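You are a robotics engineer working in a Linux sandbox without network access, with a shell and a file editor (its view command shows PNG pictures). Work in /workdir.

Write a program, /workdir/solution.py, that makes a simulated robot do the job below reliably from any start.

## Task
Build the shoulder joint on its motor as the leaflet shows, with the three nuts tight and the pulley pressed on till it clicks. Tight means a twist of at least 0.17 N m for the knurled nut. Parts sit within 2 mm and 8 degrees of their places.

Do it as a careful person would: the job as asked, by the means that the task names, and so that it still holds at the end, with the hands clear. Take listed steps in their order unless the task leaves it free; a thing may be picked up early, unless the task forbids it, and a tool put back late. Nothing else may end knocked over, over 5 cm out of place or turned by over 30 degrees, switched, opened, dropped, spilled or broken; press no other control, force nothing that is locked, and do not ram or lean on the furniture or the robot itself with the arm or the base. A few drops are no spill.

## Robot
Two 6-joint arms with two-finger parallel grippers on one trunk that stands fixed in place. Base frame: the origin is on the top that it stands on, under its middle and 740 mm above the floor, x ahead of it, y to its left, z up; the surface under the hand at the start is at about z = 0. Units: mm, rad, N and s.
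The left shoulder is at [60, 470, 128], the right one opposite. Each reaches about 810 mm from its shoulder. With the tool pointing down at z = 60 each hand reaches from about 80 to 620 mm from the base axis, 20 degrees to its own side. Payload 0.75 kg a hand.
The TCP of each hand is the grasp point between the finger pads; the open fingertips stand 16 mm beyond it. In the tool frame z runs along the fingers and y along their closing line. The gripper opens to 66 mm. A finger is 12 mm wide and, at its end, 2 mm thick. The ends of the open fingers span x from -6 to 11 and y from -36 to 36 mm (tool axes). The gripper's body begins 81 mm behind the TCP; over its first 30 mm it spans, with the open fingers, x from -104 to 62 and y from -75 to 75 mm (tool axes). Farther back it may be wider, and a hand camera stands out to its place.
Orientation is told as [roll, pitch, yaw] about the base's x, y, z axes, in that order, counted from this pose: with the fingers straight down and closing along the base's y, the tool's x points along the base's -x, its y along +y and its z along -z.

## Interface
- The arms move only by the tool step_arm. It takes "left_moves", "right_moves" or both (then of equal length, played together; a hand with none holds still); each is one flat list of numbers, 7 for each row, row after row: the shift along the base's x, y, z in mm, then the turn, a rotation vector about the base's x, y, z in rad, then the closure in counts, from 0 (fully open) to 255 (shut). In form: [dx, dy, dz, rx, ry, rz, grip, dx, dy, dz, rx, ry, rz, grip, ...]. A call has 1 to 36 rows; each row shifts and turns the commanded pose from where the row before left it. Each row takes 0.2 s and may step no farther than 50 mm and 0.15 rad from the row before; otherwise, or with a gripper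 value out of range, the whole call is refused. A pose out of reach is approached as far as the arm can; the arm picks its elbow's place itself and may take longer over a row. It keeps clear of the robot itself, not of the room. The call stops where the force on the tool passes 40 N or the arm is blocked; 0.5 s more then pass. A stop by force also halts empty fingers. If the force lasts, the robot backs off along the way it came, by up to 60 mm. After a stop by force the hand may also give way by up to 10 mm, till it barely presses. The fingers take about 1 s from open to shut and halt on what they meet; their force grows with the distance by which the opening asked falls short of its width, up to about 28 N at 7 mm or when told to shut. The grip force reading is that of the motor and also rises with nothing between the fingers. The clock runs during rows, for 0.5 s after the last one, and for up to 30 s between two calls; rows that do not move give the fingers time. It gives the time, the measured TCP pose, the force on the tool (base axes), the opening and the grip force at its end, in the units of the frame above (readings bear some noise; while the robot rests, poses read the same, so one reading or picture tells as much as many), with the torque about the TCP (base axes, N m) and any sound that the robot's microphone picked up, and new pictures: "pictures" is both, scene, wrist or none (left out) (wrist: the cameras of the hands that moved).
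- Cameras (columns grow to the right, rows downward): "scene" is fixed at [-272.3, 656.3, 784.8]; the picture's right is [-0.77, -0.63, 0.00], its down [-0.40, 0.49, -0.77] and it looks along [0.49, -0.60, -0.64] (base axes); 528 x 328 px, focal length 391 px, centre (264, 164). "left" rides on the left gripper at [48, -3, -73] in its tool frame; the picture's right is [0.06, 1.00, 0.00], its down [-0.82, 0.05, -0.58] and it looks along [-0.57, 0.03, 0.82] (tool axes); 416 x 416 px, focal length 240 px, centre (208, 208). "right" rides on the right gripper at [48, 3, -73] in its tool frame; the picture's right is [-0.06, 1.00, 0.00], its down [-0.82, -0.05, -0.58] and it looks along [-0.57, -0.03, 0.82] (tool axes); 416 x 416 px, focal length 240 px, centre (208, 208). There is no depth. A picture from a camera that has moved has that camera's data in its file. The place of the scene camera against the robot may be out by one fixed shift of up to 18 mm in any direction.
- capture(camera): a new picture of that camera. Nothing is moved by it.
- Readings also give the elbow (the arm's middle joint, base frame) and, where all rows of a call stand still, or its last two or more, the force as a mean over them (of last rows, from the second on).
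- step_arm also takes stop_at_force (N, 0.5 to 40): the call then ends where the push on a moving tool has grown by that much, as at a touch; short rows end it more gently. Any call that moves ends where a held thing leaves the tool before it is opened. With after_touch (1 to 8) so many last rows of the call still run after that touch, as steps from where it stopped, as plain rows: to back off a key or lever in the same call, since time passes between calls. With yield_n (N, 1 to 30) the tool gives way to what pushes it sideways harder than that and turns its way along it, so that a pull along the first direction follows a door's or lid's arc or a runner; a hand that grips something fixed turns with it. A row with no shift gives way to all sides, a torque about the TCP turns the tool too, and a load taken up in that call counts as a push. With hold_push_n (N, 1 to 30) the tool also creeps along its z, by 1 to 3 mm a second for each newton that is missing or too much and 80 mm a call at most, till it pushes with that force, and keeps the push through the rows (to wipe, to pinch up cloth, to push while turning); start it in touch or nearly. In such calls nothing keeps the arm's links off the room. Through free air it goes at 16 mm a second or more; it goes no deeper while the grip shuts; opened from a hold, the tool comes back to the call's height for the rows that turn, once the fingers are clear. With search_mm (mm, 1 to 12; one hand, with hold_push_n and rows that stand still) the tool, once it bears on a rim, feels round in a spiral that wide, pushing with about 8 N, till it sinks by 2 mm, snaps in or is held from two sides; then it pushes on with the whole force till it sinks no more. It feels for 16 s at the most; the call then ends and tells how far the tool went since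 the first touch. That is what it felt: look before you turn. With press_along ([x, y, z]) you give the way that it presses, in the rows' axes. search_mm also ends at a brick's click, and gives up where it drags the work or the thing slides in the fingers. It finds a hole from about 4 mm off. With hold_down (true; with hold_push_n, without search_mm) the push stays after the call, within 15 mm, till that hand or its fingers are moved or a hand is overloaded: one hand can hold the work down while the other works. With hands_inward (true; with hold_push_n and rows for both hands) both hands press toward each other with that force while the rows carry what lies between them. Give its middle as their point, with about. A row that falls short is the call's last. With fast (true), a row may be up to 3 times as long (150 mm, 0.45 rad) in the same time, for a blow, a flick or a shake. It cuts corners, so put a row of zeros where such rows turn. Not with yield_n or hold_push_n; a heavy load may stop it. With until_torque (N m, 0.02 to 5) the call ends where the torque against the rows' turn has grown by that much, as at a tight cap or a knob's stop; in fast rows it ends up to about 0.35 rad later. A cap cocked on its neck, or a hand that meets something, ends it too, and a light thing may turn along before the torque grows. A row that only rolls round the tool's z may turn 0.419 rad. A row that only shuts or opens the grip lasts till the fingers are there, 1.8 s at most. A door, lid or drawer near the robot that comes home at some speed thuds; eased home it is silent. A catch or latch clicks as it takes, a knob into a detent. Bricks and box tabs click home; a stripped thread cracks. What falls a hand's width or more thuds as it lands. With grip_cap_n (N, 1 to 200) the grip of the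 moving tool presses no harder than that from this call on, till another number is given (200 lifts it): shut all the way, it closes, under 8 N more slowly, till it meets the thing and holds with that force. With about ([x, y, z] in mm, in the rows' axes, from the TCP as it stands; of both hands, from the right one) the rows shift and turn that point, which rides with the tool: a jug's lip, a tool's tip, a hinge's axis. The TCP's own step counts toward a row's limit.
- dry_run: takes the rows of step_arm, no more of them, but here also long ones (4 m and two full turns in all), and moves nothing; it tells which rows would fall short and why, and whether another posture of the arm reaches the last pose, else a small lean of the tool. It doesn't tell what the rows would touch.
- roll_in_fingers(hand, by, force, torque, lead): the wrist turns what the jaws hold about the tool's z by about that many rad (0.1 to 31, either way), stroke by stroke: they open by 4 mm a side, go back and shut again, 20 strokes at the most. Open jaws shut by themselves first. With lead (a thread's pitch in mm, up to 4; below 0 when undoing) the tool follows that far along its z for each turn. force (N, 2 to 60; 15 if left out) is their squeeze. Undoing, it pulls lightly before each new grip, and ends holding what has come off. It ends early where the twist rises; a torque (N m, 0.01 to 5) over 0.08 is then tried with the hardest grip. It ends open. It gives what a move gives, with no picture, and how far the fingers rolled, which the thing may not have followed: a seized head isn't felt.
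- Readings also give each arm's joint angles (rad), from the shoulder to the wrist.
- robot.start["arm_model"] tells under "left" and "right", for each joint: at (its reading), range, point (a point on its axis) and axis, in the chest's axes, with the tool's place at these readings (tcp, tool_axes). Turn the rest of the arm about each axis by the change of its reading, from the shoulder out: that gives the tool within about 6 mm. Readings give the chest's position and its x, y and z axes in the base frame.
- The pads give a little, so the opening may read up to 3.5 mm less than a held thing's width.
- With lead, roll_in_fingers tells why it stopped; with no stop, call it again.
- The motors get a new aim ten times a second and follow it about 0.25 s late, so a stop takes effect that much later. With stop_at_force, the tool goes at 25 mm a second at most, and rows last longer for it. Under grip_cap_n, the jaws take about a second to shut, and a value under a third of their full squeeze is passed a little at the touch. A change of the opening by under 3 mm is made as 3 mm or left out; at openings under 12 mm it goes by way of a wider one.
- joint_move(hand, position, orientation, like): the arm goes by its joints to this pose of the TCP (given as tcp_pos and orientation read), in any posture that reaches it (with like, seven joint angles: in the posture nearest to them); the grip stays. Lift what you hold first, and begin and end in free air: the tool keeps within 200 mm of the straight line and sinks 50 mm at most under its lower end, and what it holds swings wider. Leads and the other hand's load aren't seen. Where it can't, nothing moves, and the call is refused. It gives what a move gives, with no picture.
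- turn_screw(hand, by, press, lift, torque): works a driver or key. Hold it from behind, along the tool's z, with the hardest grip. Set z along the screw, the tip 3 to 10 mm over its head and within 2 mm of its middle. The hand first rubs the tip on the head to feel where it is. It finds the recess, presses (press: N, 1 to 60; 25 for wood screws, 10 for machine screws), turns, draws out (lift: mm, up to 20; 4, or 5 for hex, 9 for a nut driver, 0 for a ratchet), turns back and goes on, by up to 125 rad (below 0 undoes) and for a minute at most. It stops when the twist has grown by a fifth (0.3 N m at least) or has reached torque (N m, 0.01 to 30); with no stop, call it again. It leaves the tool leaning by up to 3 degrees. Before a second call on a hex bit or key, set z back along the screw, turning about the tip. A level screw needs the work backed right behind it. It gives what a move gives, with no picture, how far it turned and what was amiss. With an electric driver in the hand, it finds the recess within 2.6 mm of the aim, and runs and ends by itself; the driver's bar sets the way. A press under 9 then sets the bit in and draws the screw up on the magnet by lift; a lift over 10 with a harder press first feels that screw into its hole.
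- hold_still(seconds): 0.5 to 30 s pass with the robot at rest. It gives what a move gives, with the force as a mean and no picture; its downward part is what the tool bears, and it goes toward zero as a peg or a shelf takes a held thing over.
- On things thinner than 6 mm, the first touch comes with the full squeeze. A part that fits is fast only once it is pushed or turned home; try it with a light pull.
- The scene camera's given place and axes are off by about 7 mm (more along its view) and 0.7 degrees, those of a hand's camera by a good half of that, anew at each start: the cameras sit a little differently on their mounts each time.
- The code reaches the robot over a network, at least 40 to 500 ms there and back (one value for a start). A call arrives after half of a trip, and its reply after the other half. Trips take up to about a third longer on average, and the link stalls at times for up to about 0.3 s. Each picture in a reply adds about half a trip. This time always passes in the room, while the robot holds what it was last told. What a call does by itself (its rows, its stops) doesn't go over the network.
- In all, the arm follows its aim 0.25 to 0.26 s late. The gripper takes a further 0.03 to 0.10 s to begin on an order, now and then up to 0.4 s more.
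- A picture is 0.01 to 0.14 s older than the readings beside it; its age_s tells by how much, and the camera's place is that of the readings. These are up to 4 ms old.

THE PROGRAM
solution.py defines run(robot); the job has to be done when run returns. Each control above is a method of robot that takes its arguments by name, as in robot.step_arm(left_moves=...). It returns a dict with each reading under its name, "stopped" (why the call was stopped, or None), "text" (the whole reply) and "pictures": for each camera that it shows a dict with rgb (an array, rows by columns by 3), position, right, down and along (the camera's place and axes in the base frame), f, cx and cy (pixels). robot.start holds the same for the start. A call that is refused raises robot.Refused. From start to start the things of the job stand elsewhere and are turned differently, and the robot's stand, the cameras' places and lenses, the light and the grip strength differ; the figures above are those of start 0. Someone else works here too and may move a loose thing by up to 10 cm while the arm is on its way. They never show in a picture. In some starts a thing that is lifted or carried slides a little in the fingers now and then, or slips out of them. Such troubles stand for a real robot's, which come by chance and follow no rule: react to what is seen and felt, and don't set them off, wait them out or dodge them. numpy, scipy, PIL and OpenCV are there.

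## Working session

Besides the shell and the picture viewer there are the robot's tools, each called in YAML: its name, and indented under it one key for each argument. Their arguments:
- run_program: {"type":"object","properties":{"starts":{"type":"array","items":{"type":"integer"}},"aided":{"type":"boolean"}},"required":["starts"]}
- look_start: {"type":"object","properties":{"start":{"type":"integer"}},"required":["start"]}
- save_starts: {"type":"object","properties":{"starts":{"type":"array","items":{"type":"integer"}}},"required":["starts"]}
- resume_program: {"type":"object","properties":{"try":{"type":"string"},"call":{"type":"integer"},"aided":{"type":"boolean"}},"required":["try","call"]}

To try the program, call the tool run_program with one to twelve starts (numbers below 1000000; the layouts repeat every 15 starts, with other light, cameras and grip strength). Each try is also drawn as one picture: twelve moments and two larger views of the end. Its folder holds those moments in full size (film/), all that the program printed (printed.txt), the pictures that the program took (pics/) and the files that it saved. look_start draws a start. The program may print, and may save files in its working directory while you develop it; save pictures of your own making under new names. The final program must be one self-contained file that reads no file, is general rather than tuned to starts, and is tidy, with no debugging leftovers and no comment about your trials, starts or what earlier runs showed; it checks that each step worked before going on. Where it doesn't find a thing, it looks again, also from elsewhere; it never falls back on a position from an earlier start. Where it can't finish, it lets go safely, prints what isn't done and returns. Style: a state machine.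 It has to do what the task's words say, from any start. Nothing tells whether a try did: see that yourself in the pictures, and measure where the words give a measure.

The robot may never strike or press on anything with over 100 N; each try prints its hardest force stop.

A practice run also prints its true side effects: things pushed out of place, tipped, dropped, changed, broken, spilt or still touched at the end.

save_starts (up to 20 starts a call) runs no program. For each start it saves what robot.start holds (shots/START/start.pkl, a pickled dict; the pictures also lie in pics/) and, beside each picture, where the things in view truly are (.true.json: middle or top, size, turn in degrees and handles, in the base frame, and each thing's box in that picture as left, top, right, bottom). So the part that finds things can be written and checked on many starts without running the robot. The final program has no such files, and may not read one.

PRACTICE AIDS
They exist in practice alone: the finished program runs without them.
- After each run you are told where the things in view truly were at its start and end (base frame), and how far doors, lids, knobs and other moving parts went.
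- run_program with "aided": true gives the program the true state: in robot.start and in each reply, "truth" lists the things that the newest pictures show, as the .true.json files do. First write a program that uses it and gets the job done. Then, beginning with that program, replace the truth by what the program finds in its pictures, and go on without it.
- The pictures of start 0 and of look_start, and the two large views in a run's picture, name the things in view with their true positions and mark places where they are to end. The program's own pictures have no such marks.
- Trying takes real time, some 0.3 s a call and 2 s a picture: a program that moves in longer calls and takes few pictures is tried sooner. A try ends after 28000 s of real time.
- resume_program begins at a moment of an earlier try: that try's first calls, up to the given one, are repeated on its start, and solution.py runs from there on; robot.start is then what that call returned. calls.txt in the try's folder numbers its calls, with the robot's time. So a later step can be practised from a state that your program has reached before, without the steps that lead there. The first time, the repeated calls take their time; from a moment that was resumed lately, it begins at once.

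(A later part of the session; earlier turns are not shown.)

View /workdir/tmp/m.png

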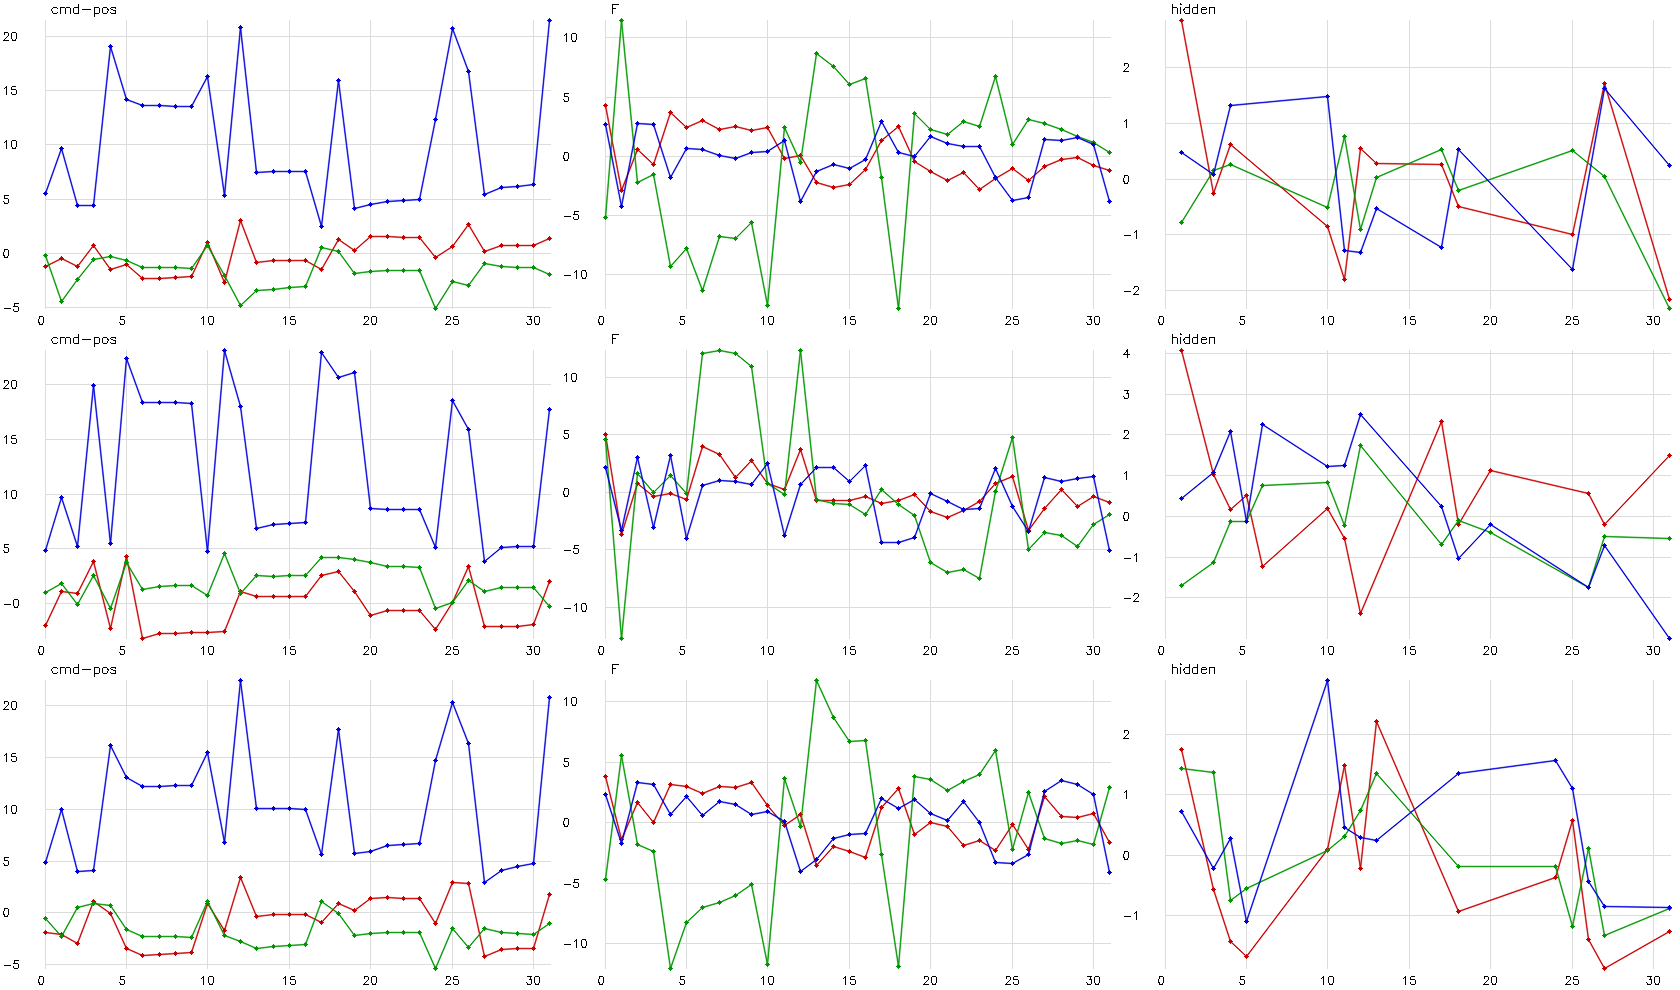

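```bash
cd /workdir; ls; ls dev runs; cat dev/xlib.py dev/kin.py
```

```text
dev
pics
runs
shots
solution.py
start0
tmp
dev:
a1.py
a10.py
a11.py
a12.py
a2.py
a3.py
a4.py
a5.py
a6.py
a7.py
a8.py
a9.py
e1.py
e2.py
e3.py
e4.py
kin.py
mont.py
plot.py
vis0.py
xlib.py

runs:
002_start1
003_start0
004_start0
005_start0
005_start4
005_start8
006_start1
006_start4
006_start8
import numpy as np, pickle, json
from scipy.spatial.transform import Rotation as Rot
R0=np.diag([-1.,1.,-1.])
def ori(rpy): return Rot.from_euler('xyz',rpy).as_matrix()@R0
def rpy_of(R): return Rot.from_matrix(R@R0.T).as_euler('xyz')
LOG=[];VERB=0
class X:
    def __init__(s,robot):
        s.r=robot; s.last=robot.start; s.grip={'left':0,'right':0}
        s.cmd={h:s.pose(h) for h in('left','right')}
    def pose(s,h): return np.array(s.last[h+'_tcp_pos'],float),ori(s.last[h+'_orientation'])
    def log(s,tag,r,h=None):
        s.last={**s.last,**r}
        d={k:v for k,v in r.items()}
        d['tag']=tag; d['cmd']={k:(v[0].copy(),v[1].copy()) for k,v in s.cmd.items()}
        LOG.append(d)
        if h and VERB: print(len(LOG)-1,tag,'t',r.get('t'),'cmd',s.cmd[h][0].round(1),rpy_of(s.cmd[h][1]).round(3),'pos',r.get(h+'_tcp_pos'),r.get(h+'_orientation'),'F',r.get(h+'_ft_force'),'gap',r.get(h+'_finger_gap'),r.get('stopped'))
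        return r
    def go(s,h,p=None,R=None,grip=None,step=40,rstep=.13,still=1,tag='go',**kw):
        p0,Rc=s.cmd[h]
        p=p0 if p is None else np.array(p,float); R=Rc if R is None else R
        if grip is not None: s.grip[h]=grip
        rv=Rot.from_matrix(R@Rc.T).as_rotvec(); d=p-p0
        n=max(1,int(np.ceil(max(np.linalg.norm(d)/step,np.linalg.norm(rv)/rstep))))
        rows=[[*(d/n),*(rv/n),s.grip[h]]]*n+[[0,0,0,0,0,0,s.grip[h]]]*still
        s.cmd[h]=(p,R)
        pics=kw.pop('pictures',None)
        while rows:
            k=dict(kw)
            if pics and len(rows)<=36: k['pictures']=pics
            r=s.r.step_arm(**{h+'_moves':[float(x) for row in rows[:36] for x in row]},**k); rows=rows[36:]
        s.log(tag,r,h)
        if r['stopped'] or 'out of reach' in r['text']:
            print('   !!',r['stopped'],[l for l in r['text'].split('\n') if 'reach' in l]); s.cmd[h]=s.pose(h)
        return r
    def save(s): pickle.dump(LOG,open('log.pkl','wb'))
CAM={'left':(np.array([48,-3,-73.]),np.array([[.06,1,0],[-.82,.05,-.58],[-.57,.03,.82]])),'right':(np.array([48,3,-73.]),np.array([[-.06,1,0],[-.82,-.05,-.58],[-.57,-.03,.82]]))}
def yawR(yaw,pitch=0): return Rot.from_euler('z',yaw).as_matrix()@Rot.from_euler('y',pitch).as_matrix()@R0
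def lookat(h,target,R,dist,uv=(208,170)):
    c,A=CAM[h]; d=A[2]+A[0]*(uv[0]-208)/240+A[1]*(uv[1]-208)/240
    return np.array(target)-R@(c+d*dist)
def scenehit(c,u,v,z=0):
    r=np.array(c['along'])+np.array(c['right'])*(u-c['cx'])/c['f']+np.array(c['down'])*(v-c['cy'])/c['f'];p=np.array(c['position']);return p+r*(z-p[2])/r[2]
import numpy as np
from scipy.spatial.transform import Rotation as Rot
J=[0,1,3,4,5,6]
def rot(v): return Rot.from_rotvec(v).as_matrix()
class Kin:
    def __init__(s,m,chest=(0,0,128)):
        s.q0=np.array(m['at'])[J]; s.P=np.array(m['point'])[J]+chest; s.A=np.array(m['axis'])[J]; s.A/=np.linalg.norm(s.A,axis=1)[:,None]
        s.p=np.array(m['tcp'])+chest; s.R=Rot.from_matrix(np.array(m['tool_axes']).T).as_matrix()
    def fk(s,q):
        R=np.eye(3);t=np.zeros(3);P=[];A=[]
        for i in range(6):
            P.append(R@s.P[i]+t);A.append(R@s.A[i])
            Ri=rot(s.A[i]*(q[i]-s.q0[i])); t=t+R@(s.P[i]-Ri@s.P[i]); R=R@Ri
        p=R@s.p+t;P=np.array(P);A=np.array(A)
        return p,R@s.R,np.vstack([np.cross(A,p-P).T,A.T])
    def ik(s,p,R,q):
        q=np.array(q,float)
        for _ in range(30):
            pp,RR,Jm=s.fk(q); e=np.r_[p-pp,Rot.from_matrix(R@RR.T).as_rotvec()]
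            d=np.linalg.solve(Jm,e); q+=d*min(1,.3/max(abs(d).max(),1e-9))
            if abs(d).max()<1e-7:break
        return q
```

```bash
cd /workdir; cat dev/vis0.py; cat dev/mont.py; cat dev/plot.py
```

```text
import numpy as np, cv2
from scipy.spatial.transform import Rotation as Rot
def rot(v): return cv2.Rodrigues(np.asarray(v,float))[0]
def rotvec(R): return Rot.from_matrix(R).as_rotvec()
def frame(t=(0,0,0),R=None):
    T=np.eye(4);T[:3,3]=t
    if R is not None:T[:3,:3]=R
    return T
def inv(T): return frame(-T[:3,:3].T@T[:3,3],T[:3,:3].T)
def app(T,P): return np.asarray(P,float)@T[:3,:3].T+T[:3,3]
def bump(x): return frame(x[:3],rot(x[3:]))
def diff(T): return np.r_[T[:3,3],rotvec(T[:3,:3])]
def rz(a): return rot([0,0,a])
def polar(r,deg): return r*np.cos(np.radians(deg)),r*np.sin(np.radians(deg))
class Pic:
    def __init__(s,p):
        s.rgb=np.asarray(p['rgb']);s.f=p['f'];s.c=np.array([p['cx'],p['cy']])-.5
        s.T=frame(p['position'],Rot.from_matrix(np.array([p['right'],p['down'],p['along']]).T).as_matrix())
        s.im=cv2.GaussianBlur(s.rgb.astype(np.float32),(0,0),.5)
        g=s.im.mean(2); s.noise=max(.35,1.5*np.median(abs(g[:,1:]-g[:,:-1])))
        s.hidden=np.zeros(g.shape,bool)
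    def proj(s,P): return P[...,:2]/P[...,2:]*s.f+s.c
    def sample(s,uv): 
        uv=uv.astype(np.float32); return cv2.remap(s.im,uv[...,0],uv[...,1],cv2.INTER_LINEAR,borderMode=cv2.BORDER_REPLICATE)
class Shape:
    def __init__(s): s.P=np.zeros((0,3));s.D=np.zeros((0,3));s.tag=np.zeros(0,int);s.posts=[];s.sides=[]
    def curve(s,P,D,tag=0):
        s.P=np.vstack([s.P,P]);s.D=np.vstack([s.D,D/np.linalg.norm(D,axis=1)[:,None]]);s.tag=np.r_[s.tag,np.full(len(P),tag)];return s
    def ring(s,x,y,r,z,tag=0,step=.8):
        a=np.linspace(0,2*np.pi,int(2*np.pi*r/step),endpoint=False)
        return s.curve(np.c_[x+r*np.cos(a),y+r*np.sin(a),z+0*a],np.c_[-np.sin(a),np.cos(a),0*a],tag)
    def line(s,a,b,tag=0,step=.8,trim=1.):
        a=np.array(a,float);b=np.array(b,float);L=np.linalg.norm(b-a);t=np.arange(trim,L-trim+1e-6,step)/L
        return s.curve(a+t[:,None]*(b-a),np.tile(b-a,(len(t),1)),tag)
    def post(s,x,y,r,z0,z1,tag=0):
        s.posts.append((x,y,r,z0,z1));s.sides.append((x,y,r,z0,z1,tag));return s
    def blocked(s,P,eye,grow=0.):
        if not s.posts: return np.zeros(len(P),bool)
        x,y,r,z0,z1=np.array(s.posts).T; d=eye-P
        dz=d[:,2:]+1e-9; ta=(z0+.05-grow-P[:,2:])/dz;tb=(z1-.05+grow-P[:,2:])/dz
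        lo=np.maximum(np.minimum(ta,tb),0);hi=np.minimum(np.maximum(ta,tb),1)
        ox=P[:,:1]-x;oy=P[:,1:2]-y; t=np.clip(-(ox*d[:,:1]+oy*d[:,1:2])/((d[:,:2]**2).sum(1)[:,None]+1e-9),lo,hi)
        return ((lo<hi)&(np.hypot(ox+t*d[:,:1],oy+t*d[:,1:2])<r-.05+grow)).any(1)
    def edges(s,eye):
        P=[s.P];D=[s.D];G=[s.tag]
        for x,y,r,z0,z1,tag in s.sides:
            d=np.hypot(eye[0]-x,eye[1]-y)
            if d<1.5*r: continue
            z=np.arange(z0+.5,z1,.8*np.hypot(d,eye[2]-z1)/d)
            for sg in(-1,1):
                a=np.arctan2(eye[1]-y,eye[0]-x)+sg*np.arccos(r/d)
                P.append(np.c_[x+r*np.cos(a)+0*z,y+r*np.sin(a)+0*z,z]);D.append(np.tile([0,0,-sg*1.],(len(z),1)));G.append(np.full(len(z),tag))
        P=np.vstack(P);D=np.vstack(D);G=np.concatenate(G);ok=~s.blocked(P,eye)
        return P[ok],D[ok],G[ok]
def outline(pic,shape,T,others=()):
    P,D,G=shape.edges(inv(T)[:3,3]);Q=app(T,P);uv=pic.proj(Q);t=pic.proj(app(T,P+.01*D))-uv;t/=np.linalg.norm(t,axis=1)[:,None]+1e-12
    h,w=pic.hidden.shape;ok=(Q[:,2]>20)&(uv>3).all(1)&(uv[:,0]<w-4)&(uv[:,1]<h-4)
    ij=np.clip(np.round(uv).astype(int),0,[w-1,h-1]);ok&=~pic.hidden[ij[:,1],ij[:,0]]
    for o,To in others: ok&=~o.blocked(app(inv(To),Q),inv(To)[:3,3],1.)
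    return P[ok],uv[ok],np.c_[t[ok,1],-t[ok,0]],G[ok]
def find_edges(pic,uv,n,sig):
    K=int(np.ceil(2.2*sig/.5))+2;s=np.arange(-K-1,K+2)*.5;t=np.c_[-n[:,1],n[:,0]]
    prof=sum(pic.sample(uv[:,None]+s[:,None]*n[:,None]+k*t[:,None]) for k in(-1,0,1))/3
    m=np.linalg.norm(prof[:,2:]-prof[:,:-2],axis=2)/1.73;s=s[1:-1]
    a,b,c=m[:,:-2],m[:,1:-1],m[:,2:];pk=(b>=a)&(b>c);off=s[1:-1]+.25*(a-c)/np.minimum(a-2*b+c,-1e-6)
    st=b**2/(b**2+(5*pic.noise)**2)
    sc=np.where(pk,st*b**.3*np.exp(-.5*(np.clip(off,-99,99)/sig)**2),0);j=sc.argmax(1);i=np.arange(len(j))
    return np.where(pk[i,j],off[i,j],0),st[i,j]*pk[i,j]
def jac(pic,T,P,n):
    Q=app(T,P);g=pic.f*np.c_[n/Q[:,2:],-(n*Q[:,:2]).sum(1)/Q[:,2]**2]@T[:3,:3]
    return np.c_[g,np.cross(P,g)]
def fit(pic,shape,T,prior,sigma,others=(),sigs=(3,2,1.5,1,1,.8,.8)):
    W=np.diag(1/np.asarray(sigma,float)**2)
    for sig in sigs:
        P,uv,n,G=outline(pic,shape,T,others);d,w=find_edges(pic,uv,n,sig);A=jac(pic,T,P,n);x=np.zeros(6);e=diff(inv(prior)@T)
        for _ in range(4):
            ww=w/(1+((d-A@x)/(.5*sig))**2)**2
            H=A.T@(A*ww[:,None])+W;x=np.linalg.solve(H,A.T@(ww*d)-W@e)
        T=T@bump(x)
    r=d-A@x
    return T,dict(P=P,uv=uv,n=n,G=G,d=d,w=w,ww=ww,r=r,A=A,H=H,score=float((w*np.exp(-r**2/2/.6**2)).mean()))
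def shift_search(pic,shape,T,reach,others=()):
    P,uv,n,G=outline(pic,shape,T,others);g=cv2.GaussianBlur(pic.im,(0,0),.7)
    gx=cv2.Sobel(g,-1,1,0)/8;gy=cv2.Sobel(g,-1,0,1)/8;acc=np.zeros((2*reach+1,)*2,np.float32);b=np.round(np.arctan2(n[:,1],n[:,0])/(np.pi/8)).astype(int)%8
    for k in range(8):
        c,s=np.cos(k*np.pi/8),np.sin(k*np.pi/8);m=np.linalg.norm(gx*c+gy*s,axis=2);o=np.linalg.norm(gy*c-gx*s,axis=2)
        M=np.maximum(m-o,0);M=M/(M+4*pic.noise)*~pic.hidden;M=np.pad(cv2.GaussianBlur(M.astype(np.float32),(0,0),1),reach)
        for u,v in np.round(uv[b==k]).astype(int): acc+=M[v:v+2*reach+1,u:u+2*reach+1]
    v,u=np.unravel_index(acc.argmax(),acc.shape);z=app(T,P)[:,2].mean()
    return frame([(u-reach)*z/pic.f,(v-reach)*z/pic.f,0])@T
def draw(pic,info,scale=4,box=None):
    im=cv2.resize(pic.rgb,None,fx=scale,fy=scale,interpolation=cv2.INTER_CUBIC)
    for I in (info if isinstance(info,list) else [info]):
        for p,w in zip(I['uv'],I['ww']): cv2.circle(im,tuple(np.round((p+.5)*scale-.5).astype(int)),1,(int(255*(1-w)),int(255*w),0),-1)
    if box: im=im[box[1]*scale:box[3]*scale,box[0]*scale:box[2]*scale]
    return im[::-1,::-1]
def dark_mask(pic):
    g=pic.im.max(2);m=(g<.5*np.percentile(g,70)).astype(np.uint8);n,l=cv2.connectedComponents(m)
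    keep=[k for k in set(l[-60:,:30].ravel())|set(l[-60:,-30:].ravel())|set(l[-5:].ravel()) if k]
    return cv2.dilate(np.isin(l,keep).astype(np.uint8),np.ones((7,7)))>0
def motor():
    s=Shape();s.ring(0,0,67.52,-.29,1,1.2)
    tri=[(0,-46.3,.37),(5.85,-61.9,.37),(-5.85,-61.9,.37)]
    s.line(tri[1],tri[0],2,trim=1.5).line(tri[2],tri[1],3).line(tri[0],tri[2],2,trim=1.5)
    for a in range(0,360,60):
        x,y=polar(35,a);s.post(x,y,2.9,0,20.8,4).ring(x,y,2.9,0,5).ring(x,y,1.75,21.92,6)
    for a in range(0,360,120):
        x,y=polar(58,a);s.post(x,y,2.9,0,40.4,8).ring(x,y,2.9,0,9).ring(x,y,2.0,41.35,10)
    s.posts.append((0,0,4.5,0,26))
    return s
import sys
from PIL import Image, ImageDraw
def mont(files,out,cols=3,scale=1,rot=0,crop=None):
    ims=[]
    for f in files:
        im=Image.open(f).convert('RGB')
        if crop: im=im.crop(crop)
        if rot: im=im.rotate(rot)
        im=im.resize((int(im.width*scale),int(im.height*scale)),Image.LANCZOS)
        ImageDraw.Draw(im).text((3,3),f.split('/')[-1],fill=(255,255,0)); ims.append(im)
    w=max(i.width for i in ims);h=max(i.height for i in ims)
    W=Image.new('RGB',(w*cols,h*((len(ims)+cols-1)//cols)))
    for i,im in enumerate(ims): W.paste(im,((i%cols)*w,(i//cols)*h))
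    W.save(out)
if __name__=='__main__':
    import argparse
    a=argparse.ArgumentParser();a.add_argument('out');a.add_argument('files',nargs='+');a.add_argument('-c',type=int,default=3);a.add_argument('-s',type=float,default=1);a.add_argument('-r',type=int,default=0);a.add_argument('--crop')
    a=a.parse_args(); mont(a.files,a.out,a.c,a.s,a.r,tuple(map(int,a.crop.split(','))) if a.crop else None)
import numpy as np,cv2
COL=[(200,0,0),(0,150,0),(0,0,220),(200,120,0),(150,0,150),(0,160,160),(0,0,0)]
def panel(series,title='',w=420,h=330):
    im=np.full((h,w,3),255,np.uint8)
    S=[(np.asarray(s[0],float),np.asarray(s[1],float),*s[2:]) for s in series]
    X=np.concatenate([s[0] for s in S]);Y=np.concatenate([s[1] for s in S]);ok=np.isfinite(Y)
    x0,x1,y0,y1=X.min(),X.max()+1e-9,Y[ok].min(),Y[ok].max()+1e-9
    f=lambda x,y:(int(45+(x-x0)/(x1-x0)*(w-55)),int(h-22-(y-y0)/(y1-y0)*(h-42)))
    def ticks(a,b):
        st=10**np.floor(np.log10((b-a)/4)); st*=[m for m in(1,2,5,10) if (b-a)/(st*m)<=9][0]; return np.arange(np.ceil(a/st),b/st+1e-6)*st
    for y in ticks(y0,y1): cv2.line(im,f(x0,y),f(x1,y),(220,220,220)); cv2.putText(im,'%g'%round(y,5),(2,f(x0,y)[1]+4),0,.38,(0,0,0))
    for x in ticks(x0,x1): cv2.line(im,f(x,y0),f(x,y1),(220,220,220)); cv2.putText(im,'%g'%round(x,5),(f(x,y0)[0]-8,h-6),0,.38,(0,0,0))
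    for x,y,c,st in S:
        P=[f(a,b) for a,b in zip(x,y) if np.isfinite(b)]
        if '-' in st: cv2.polylines(im,[np.array(P)],False,COL[c],1,cv2.LINE_AA)
        if '.' in st:
            for p in P: cv2.circle(im,p,2,COL[c],-1)
    cv2.putText(im,title,(50,13),0,.45,(0,0,0)); return im
def save(ps,cols,fn='/workdir/tmp/m.png'):
    ps=list(ps)
    while len(ps)%cols: ps.append(np.zeros_like(ps[0]))
    cv2.imwrite(fn,np.vstack([np.hstack(ps[i:i+cols]) for i in range(0,len(ps),cols)])[...,::-1])
```

View /workdir/start0/pics/000_scene.png

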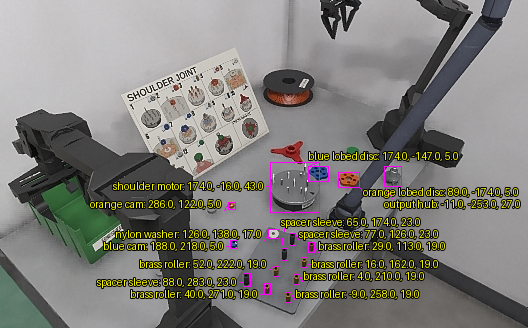

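```bash
cd /workdir; ls runs/003_start0/pics runs/004_start0/pics | grep png | tr '\n' ' '; cat dev/e2.py; cat shots/0/pics/000_scene.true.json | head -50; python3 -c "
import pickle
s=pickle.load(open('shots/0/start.pkl','rb'))
print(s.keys()); print(s['text'][:1500]); print(s['arm_model']['left'])"
```

```text
000_left.png 000_right.png 000_scene.png 004_left.png 004_scene.png 005_left.png 006_left.png 007_left.png 009_left.png 011_left.png 012_left.png 014_left.png 015_left.png 018_left.png 019_left.png 020_left.png 021_left.png 024_left.png 024_scene.png 000_left.png 000_right.png 000_scene.png 002_left.png 003_left.png 006_left.png 007_left.png 010_left.png 011_left.png 014_left.png 015_left.png 018_left.png 019_left.png 022_left.png 023_left.png 026_left.png 027_left.png 029_left.png 030_left.png 033_left.png 034_left.png 040_right.png 041_right.png 044_right.png 045_right.png 046_right.png 049_right.png 050_right.png 053_right.png 054_right.png 057_right.png 058_right.png 059_right.png 063_right.png 064_right.png 067_right.png 068_right.png 070_right.png 072_right.png def run(robot):
    x=X(robot)
    c=robot.start['pictures']['scene']
    try:
        h='left'
        x.go(h,[260,300,220],yawR(-0.8))
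        def look(h,t,yaw,pitch,dist,tag,uv=(208,170)):
            R=yawR(yaw,pitch); p=lookat(h,t,R,dist,uv)
            x.go(h,p,R,pictures='wrist',still=2,tag=tag)
        def up(h): x.go(h,x.cmd[h][0]*[1,1,0]+[0,0,170])
        n=scenehit(c,635/3,628/3,10)
        for t,tag in ((n,'nut'),([286,122,9],'ocam'),([188,218,9],'bcam'),([126,138,19],'washer'),([52,222,29],'roller'),([88,283,37],'sleeve')):
            d=np.arctan2(t[1]-470,t[0]-60)
            look(h,t,d,0.0,125 if t[2]<15 else 135,tag); look(h,t,d,0.5,125,tag); up(h)
        m=[174,-16,62]
        look(h,m,-1.35,0,230,'motor');look(h,m,-1.35,0,150,'motor'); look(h,m,-1.35,0.5,150,'motor'); look(h,m,-1.35,-0.4,160,'motor')
        up(h);look(h,m,-0.3,0,160,'motor');look(h,m,-2.3,0,160,'motor'); up(h)
        x.go(h,[260,300,220],yawR(-0.8))
        h='right'
        x.go(h,[230,-300,220],yawR(0.8))
        for t,tag in ((scenehit(c,870/3,450/3,10),'cover'),(scenehit(c,1058/3,455/3,10),'pulley'),([174,-147,9],'bdisc'),([89,-174,9],'odisc'),([-11,-253,50],'hub')):
            d=np.arctan2(t[1]+470,t[0]-60)
            look(h,t,d,0.0,135,tag); look(h,t,d,0.5,130,tag); 
            if tag in('hub','pulley'): look(h,np.array(t)*[1,1,0.5],d,-0.5,145,tag)
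            up(h)
        x.go(h,[300,-200,200],yawR(0))
        for z,xx in ((235,500),(165,462),(95,422)):
            for y in (-190,-110):
                x.go(h,[xx-0.07*(109-y),y,z],ori([0,-0.6,-0.07]),pictures='wrist',still=2)
            x.go(h,[xx-40,-190,z],ori([0,-0.6,-0.07]))
    finally:
        x.save()
{"time_s": 0.0, "things": [{"name": "shoulder motor", "centre": [174.0, -16.0, 43.0], "size": [136.0, 136.0, 85.0], "yaw": -85.0, "tilt": 0, "foot_top_z": [0.0, 85.0], "box": [270, 162, 319, 212]}, {"name": "brass roller", "centre": [-9.0, 258.0, 19.0], "size": [13.0, 12.0, 21.0], "yaw": -76.0, "tilt": 0, "foot_top_z": [8.0, 29.0], "box": [285, 292, 291, 302]}, {"name": "brass roller", "centre": [4.0, 210.0, 19.0], "size": [13.0, 12.0, 21.0], "yaw": -76.0, "tilt": 0, "foot_top_z": [8.0, 29.0], "box": [293, 274, 299, 284]}, {"name": "brass roller", "centre": [16.0, 162.0, 19.0], "size": [13.0, 12.0, 21.0], "yaw": -76.0, "tilt": 0, "foot_top_z": [8.0, 29.0], "box": [301, 257, 307, 267]}, {"name": "brass roller", "centre": [29.0, 113.0, 19.0], "size": [13.0, 12.0, 21.0], "yaw": -76.0, "tilt": 0, "foot_top_z": [8.0, 29.0], "box": [308, 242, 314, 252]}, {"name": "brass roller", "centre": [40.0, 271.0, 19.0], "size": [13.0, 12.0, 21.0], "yaw": -76.0, "tilt": 0, "foot_top_z": [8.0, 29.0], "box": [264, 283, 270, 294]}, {"name": "brass roller", "centre": [52.0, 222.0, 19.0], "size": [13.0, 12.0, 21.0], "yaw": -76.0, "tilt": 0, "foot_top_z": [8.0, 29.0], "box": [273, 266, 279, 276]}, {"name": "spacer sleeve", "centre": [65.0, 174.0, 23.0], "size": [14.0, 13.0, 29.0], "yaw": -76.0, "tilt": 0, "foot_top_z": [8.0, 37.0], "box": [281, 248, 287, 260]}, {"name": "spacer sleeve", "centre": [77.0, 126.0, 23.0], "size": [14.0, 13.0, 29.0], "yaw": -76.0, "tilt": 0, "foot_top_z":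 [8.0, 37.0], "box": [289, 233, 295, 245]}, {"name": "spacer sleeve", "centre": [88.0, 283.0, 23.0], "size": [14.0, 13.0, 29.0], "yaw": -76.0, "tilt": 0, "foot_top_z": [8.0, 37.0], "box": [243, 273, 250, 286]}, {"name": "nylon washer", "centre": [126.0, 138.0, 17.0], "size": [27.0, 26.0, 3.0], "yaw": -76.0, "tilt": 0, "foot_top_z": [16.0, 19.0], "box": [268, 229, 279, 238]}, {"name": "orange cam", "centre": [286.0, 122.0, 5.0], "size": [19.0, 19.0, 9.0], "yaw": -99.0, "tilt": 0, "foot_top_z": [0.0, 9.0], "box": [228, 202, 235, 209]}, {"name": "orange lobed disc", "centre": [89.0, -174.0, 5.0], "size": [58.0, 59.0, 9.0], "yaw": -96.0, "tilt": 0, "foot_top_z": [0.0, 9.0], "box": [338, 172, 359, 187]}, {"name": "blue cam", "centre": [188.0, 218.0, 5.0], "size": [19.0, 19.0, 9.0], "yaw": -83.0, "tilt": 0, "foot_top_z": [0.0, 9.0], "box": [230, 240, 237, 248]}, {"name": "blue lobed disc", "centre": [174.0, -147.0, 5.0], "size": [58.0, 59.0, 9.0], "yaw": -102.0, "tilt": 0, "foot_top_z": [0.0, 9.0], "box": [308, 166, 328, 181]}, {"name": "output hub", "centre": [-11.0, -253.0, 27.0], "size": [46.0, 44.0, 54.0], "yaw": -86.0, "tilt": 0, "foot_top_z": [0.0, 54.0], "box": [384, 166, 401, 186]}]}dict_keys(['stopped', 'text', 't', 'left_tcp_pos', 'left_orientation', 'left_ft_force', 'left_ft_torque', 'left_finger_gap', 'left_gripper_force', 'left_joint angles', 'left_elbow', 'right_tcp_pos', 'right_orientation', 'right_ft_force', 'right_ft_torque', 'right_finger_gap', 'right_gripper_force', 'right_joint angles', 'right_elbow', 'chest position', 'chest axes', 'pictures', 'arm_model'])
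t: 0.0
left_tcp_pos: [395.2, 470.1, 202.0]
left_orientation: [0.002, 0.017, 0.002]
left_ft_force: [-0.3, 0.5, 0.7]
left_ft_torque: [-0.01, 0.01, 0.0]
left_finger_gap: 66.0
left_gripper_force: 0.1
left_joint angles: [0.0, -0.065, 0.0, 1.733, -0.002, 1.491, 0.002]
left_elbow: [100.1, 469.8, 431.0]
right_tcp_pos: [275.6, -353.6, 356.5]
right_orientation: [-0.007, 0.012, 0.002]
right_ft_force: [-0.6, -1.2, 0.8]
right_ft_torque: [0.0, 0.06, -0.01]
right_finger_gap: 66.0
right_gripper_force: 0.0
right_joint angles: [0.496, -0.279, 0.0, 1.428, 0.0, 2.009, 0.492]
right_elbow: [37.0, -482.0, 432.9]
chest position: [0.3, -0.2, 128.0]
chest axes: [[1.0, 0.0, 0.0], [0.0, 1.0, 0.0], [0.0, 0.0, 1.0]]
{'at': [0.0007, -0.06528, 0.0, 1.73381, -0.00105, 1.49069, 0.00244], 'range': [[-3.05433, 3.05433], [-1.81514, 1.22173], [0.0, 0.0], [0.03491, 3.10669], [-3.05433, 3.05433], [-1.8326, 2.19911], [-3.05433, 3.05433]], 'point': [[60.0, 470.0, -48.0], [60.0, 470.0, 0.0], [60.0, 470.0, 0.0], [99.9, 470.0, 303.3], [298.9, 469.8, 283.7], [398.4, 469.8, 274.0], [396.6, 469.9, 169.2]], 'axis': [[0.0, 0.0, -1.0], [0.0007, 1.0, 0.0], [0.0, 0.0, 0.0], [0.0007, 1.0, 0.0], [-0.9952, 0.0007, 0.0977], [0.0008, 1.0, 0.001], [0.0178, -0.001, 0.9998]], 'slides': [False, False, False, False, False, False, False], 'tcp': [395.0, 470.0, 74.3], 'tool_axes': [[-0.9999, -0.0025, 0.017], [-0.0024, 1.0, 0.0011], [-0.017, 0.001, -0.9999]]}
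```

```bash
cd /workdir; cat dev/a8.py; cat dev/a9.py | head -80; cat dev/e4.py
```

```text
import pickle,sys,json
from vis0 import *; from xlib import ori
np.set_printoptions(precision=2,suppress=True,linewidth=200)
def fingers(g,gap):
    xa,xb,t,sxf,syf,sxn,syn,y0=g;s=Shape()
    def line(a,b,tag,n,t0=.15,t1=.85):
        a=np.array(a,float);b=np.array(b,float);t=np.linspace(t0,t1,n);s.curve(a+t[:,None]*(b-a),np.tile(b-a,(n,1)),tag)
    for k in(-1,1):
        y=gap/2+y0
        line([xa,k*y,16],[xb,k*y,16],1,20);line([xb,k*y,16],[xb-sxf*40,k*(y+syf*40),-24],2,50,.05,1)
        line([xa,k*(y+t),16],[xa+sxn*25,k*(y+t+syn*25),-9],3,40,.08,1);line([xa,k*y,16],[xa,k*(y+t),16],4,3,.35,.65)
    return s
D=[]
for s in(0,8,4):
    L=pickle.load(open(f'../runs/005_start{s}/log.pkl','rb'))
    for h in('left','right'):
        R=[r for r in L if r['tag']=='gap' and h in r['pictures']][:4];P=[Pic(r['pictures'][h]) for r in R]
        m=bump(np.mean([diff(inv(frame(r[h+'_tcp_pos'],ori(r[h+'_orientation'])))@p.T) for r,p in zip(R,P)],0))
        D.append(dict(P=P,gap=[r[h+'_finger_gap'] for r in R],T0=inv(m),T=None))
g=np.array([6,-4.5,1.2,.33,.09,.35,.4,0])
for it in range(14):
    N=8+6*len(D);H=np.zeros((N,N));b=np.zeros(N);H[:8,:8]=np.eye(8)*1e-2;sc=[]
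    for k,d in enumerate(D):
        if d['T'] is None:
            T=d['T0']
            Ts=[shift_search(p,fingers(g,gp),T,25) for p,gp in zip(d['P'],d['gap'])];d['T']=Ts[-1]
        sl=slice(8+6*k,14+6*k);W=np.diag(1/np.array([3,3,3,.004,.004,.004])**2);H[sl,sl]+=W;b[sl]-=W@diff(inv(d['T0'])@d['T'])
        for p,gp in zip(d['P'],d['gap']):
            sh=fingers(g,gp);P,uv,n,G=outline(p,sh,d['T']);sig=max(1,8*.7**it);e,w=find_edges(p,uv,n,sig);w=w/(1+(e/sig)**2)**2*.2
            from scipy.spatial import cKDTree
            j=cKDTree(sh.P).query(P)[1];A=np.zeros((len(P),N));A[:,sl]=jac(p,d['T'],P,n)
            for i in range(8): A[:,i]=(A[:,sl][:,:3]*(fingers(g+1e-4*np.eye(8)[i],gp).P-sh.P)[j]).sum(1)/1e-4
            H+=A.T@(A*w[:,None]);b+=A.T@(w*e);sc.append(np.median(abs(e)))
    x=np.linalg.solve(H,b);g+=x[:8]
    for k,d in enumerate(D): d['T']=d['T']@bump(x[8+6*k:14+6*k])
print(np.round(g,3).tolist(),np.array(sc))
for d in D: print(diff(inv(d['T'])@d['T0'])*[1,1,1,100,100,100], inv(d['T'])[:3,3])
print(np.sqrt(np.diag(np.linalg.inv(H)))[:14])
import pickle,numpy as np,sys
from kin import *; from xlib import *; import plot
np.set_printoptions(precision=1,suppress=True,linewidth=200)
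ps=[]
for s,h in ((1,'left'),(1,'right'),(8,'left'),(4,'left'),(8,'right'),(4,'right')):
    st=pickle.load(open(f'../shots/{s}/start.pkl','rb'))
    L=pickle.load(open(f'../runs/006_start{s}/log.pkl','rb'))
    K=Kin(st['arm_model'][h])
    S=[r for r in L if r['tag']=='id'+h]
    if any('reach' in r['text'] for r in S): print('reach')
    q=np.array([K.ik(np.array(r[h+'_tcp_pos']),ori(r[h+'_orientation']),np.array(r[h+'_joint angles'])[J]) for r in S])
    qc=np.array([K.ik(*r['cmd'][h],qq) for r,qq in zip(S,q)])
    tau=np.array([(K.fk(qq)[2]*np.array([1e-3]*3+[1]*3)[:,None]).T@np.r_[r[h+'_ft_force'],r[h+'_ft_torque']] for r,qq in zip(S,q)])
    e=1e3*(qc-q);dq=np.r_[np.zeros((1,6)),np.diff(q,axis=0)]*1e3;t=np.arange(len(S))
    for k in range(3):
        sl=slice(3+31*k,31+31*k)
        up=[np.median(e[sl,i][dq[sl,i]>6]) for i in range(6)];dn=[np.median(e[sl,i][dq[sl,i]<-6]) for i in range(6)]
        kp=np.array([np.polyfit(e[sl,i]/1e3,tau[sl,i],1) for i in range(6)])
        print(s,h,k,'half',(np.array(up)-dn)/2,'mid',(np.array(up)+dn)/2,'kp',kp[:,0],'e0',-1e3*kp[:,1]/kp[:,0])
    if len(ps)<12:
      for i in (0,1,2,4):
        ps.append(plot.panel([(t,e[:,i],6,'-'),(t[dq[:,i]>6],e[dq[:,i]>6,i],0,'.'),(t[dq[:,i]<-6],e[dq[:,i]<-6,i],2,'.')],f'{s} {h} joint {i}'))
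plot.save(ps,4)
def run(robot):
    x=X(robot); rng=np.random.default_rng(1)
    try:
        for h,sg in (('left',-1),('right',1)):
            K=Kin(robot.start['arm_model'][h])
            p=np.array([230,-250*sg,200.]);R=yawR(0.9*sg)
            r=robot.joint_move(hand=h,position=list(p),orientation=list(rpy_of(R)));x.cmd[h]=(p,R);x.log('jm',r,h)
            if h=='left': print(r['text'][-300:])
            x.go(h,tag='id'+h)
            for c,yaw in (([180,0,135],1.3*sg),([60,-210*sg,110],1.5*sg),([290,-150*sg,80],1.0*sg)):
                x.go(h,np.array(c)+[0,0,40],yawR(yaw),tag='id'+h)
                x.go(h,c,tag='id'+h)
                q0=K.ik(*x.cmd[h],np.array(x.last[h+'_joint angles'])[J])
                for i in range(16):
                    q=q0+rng.choice([-1,1],6)*rng.uniform(.5,1,6)*[.015,.025,.025,.02,.02,.02]
                    p,R,_=K.fk(q); x.go(h,p,R,still=0,tag='id'+h)
                    if i%4==3:
                        for k in range(3): x.go(h,still=0,tag='id'+h)
                x.go(h,np.array(c)+[0,0,60],yawR(yaw),tag='id'+h)
            x.go(h,[230,-250*sg,200],yawR(0.9*sg))
    finally:
        x.save()
```

```bash
cd /workdir; P=runs/004_start0/pics; python3 dev/mont.py tmp/m1.png $P/002_left.png $P/003_left.png $P/006_left.png $P/007_left.png $P/010_left.png $P/011_left.png $P/014_left.png $P/015_left.png $P/018_left.png $P/019_left.png $P/022_left.png $P/023_left.png -c 4 -s 2 -r 180 --crop 128,80,288,240; python3 dev/mont.py tmp/m2.png $P/040_right.png $P/041_right.png $P/044_right.png $P/045_right.png $P/046_right.png $P/049_right.png $P/050_right.png $P/053_right.png $P/054_right.png $P/057_right.png $P/058_right.png $P/059_right.png -c 4 -s 1.4 -r 180 --crop 88,40,328,280;  python3 dev/mont.py tmp/m3.png $P/063_right.png $P/064_right.png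 $P/067_right.png $P/068_right.png $P/070_right.png $P/072_right.png -c 3 -s 1.2 -r 180
```

```text
(no output)
```

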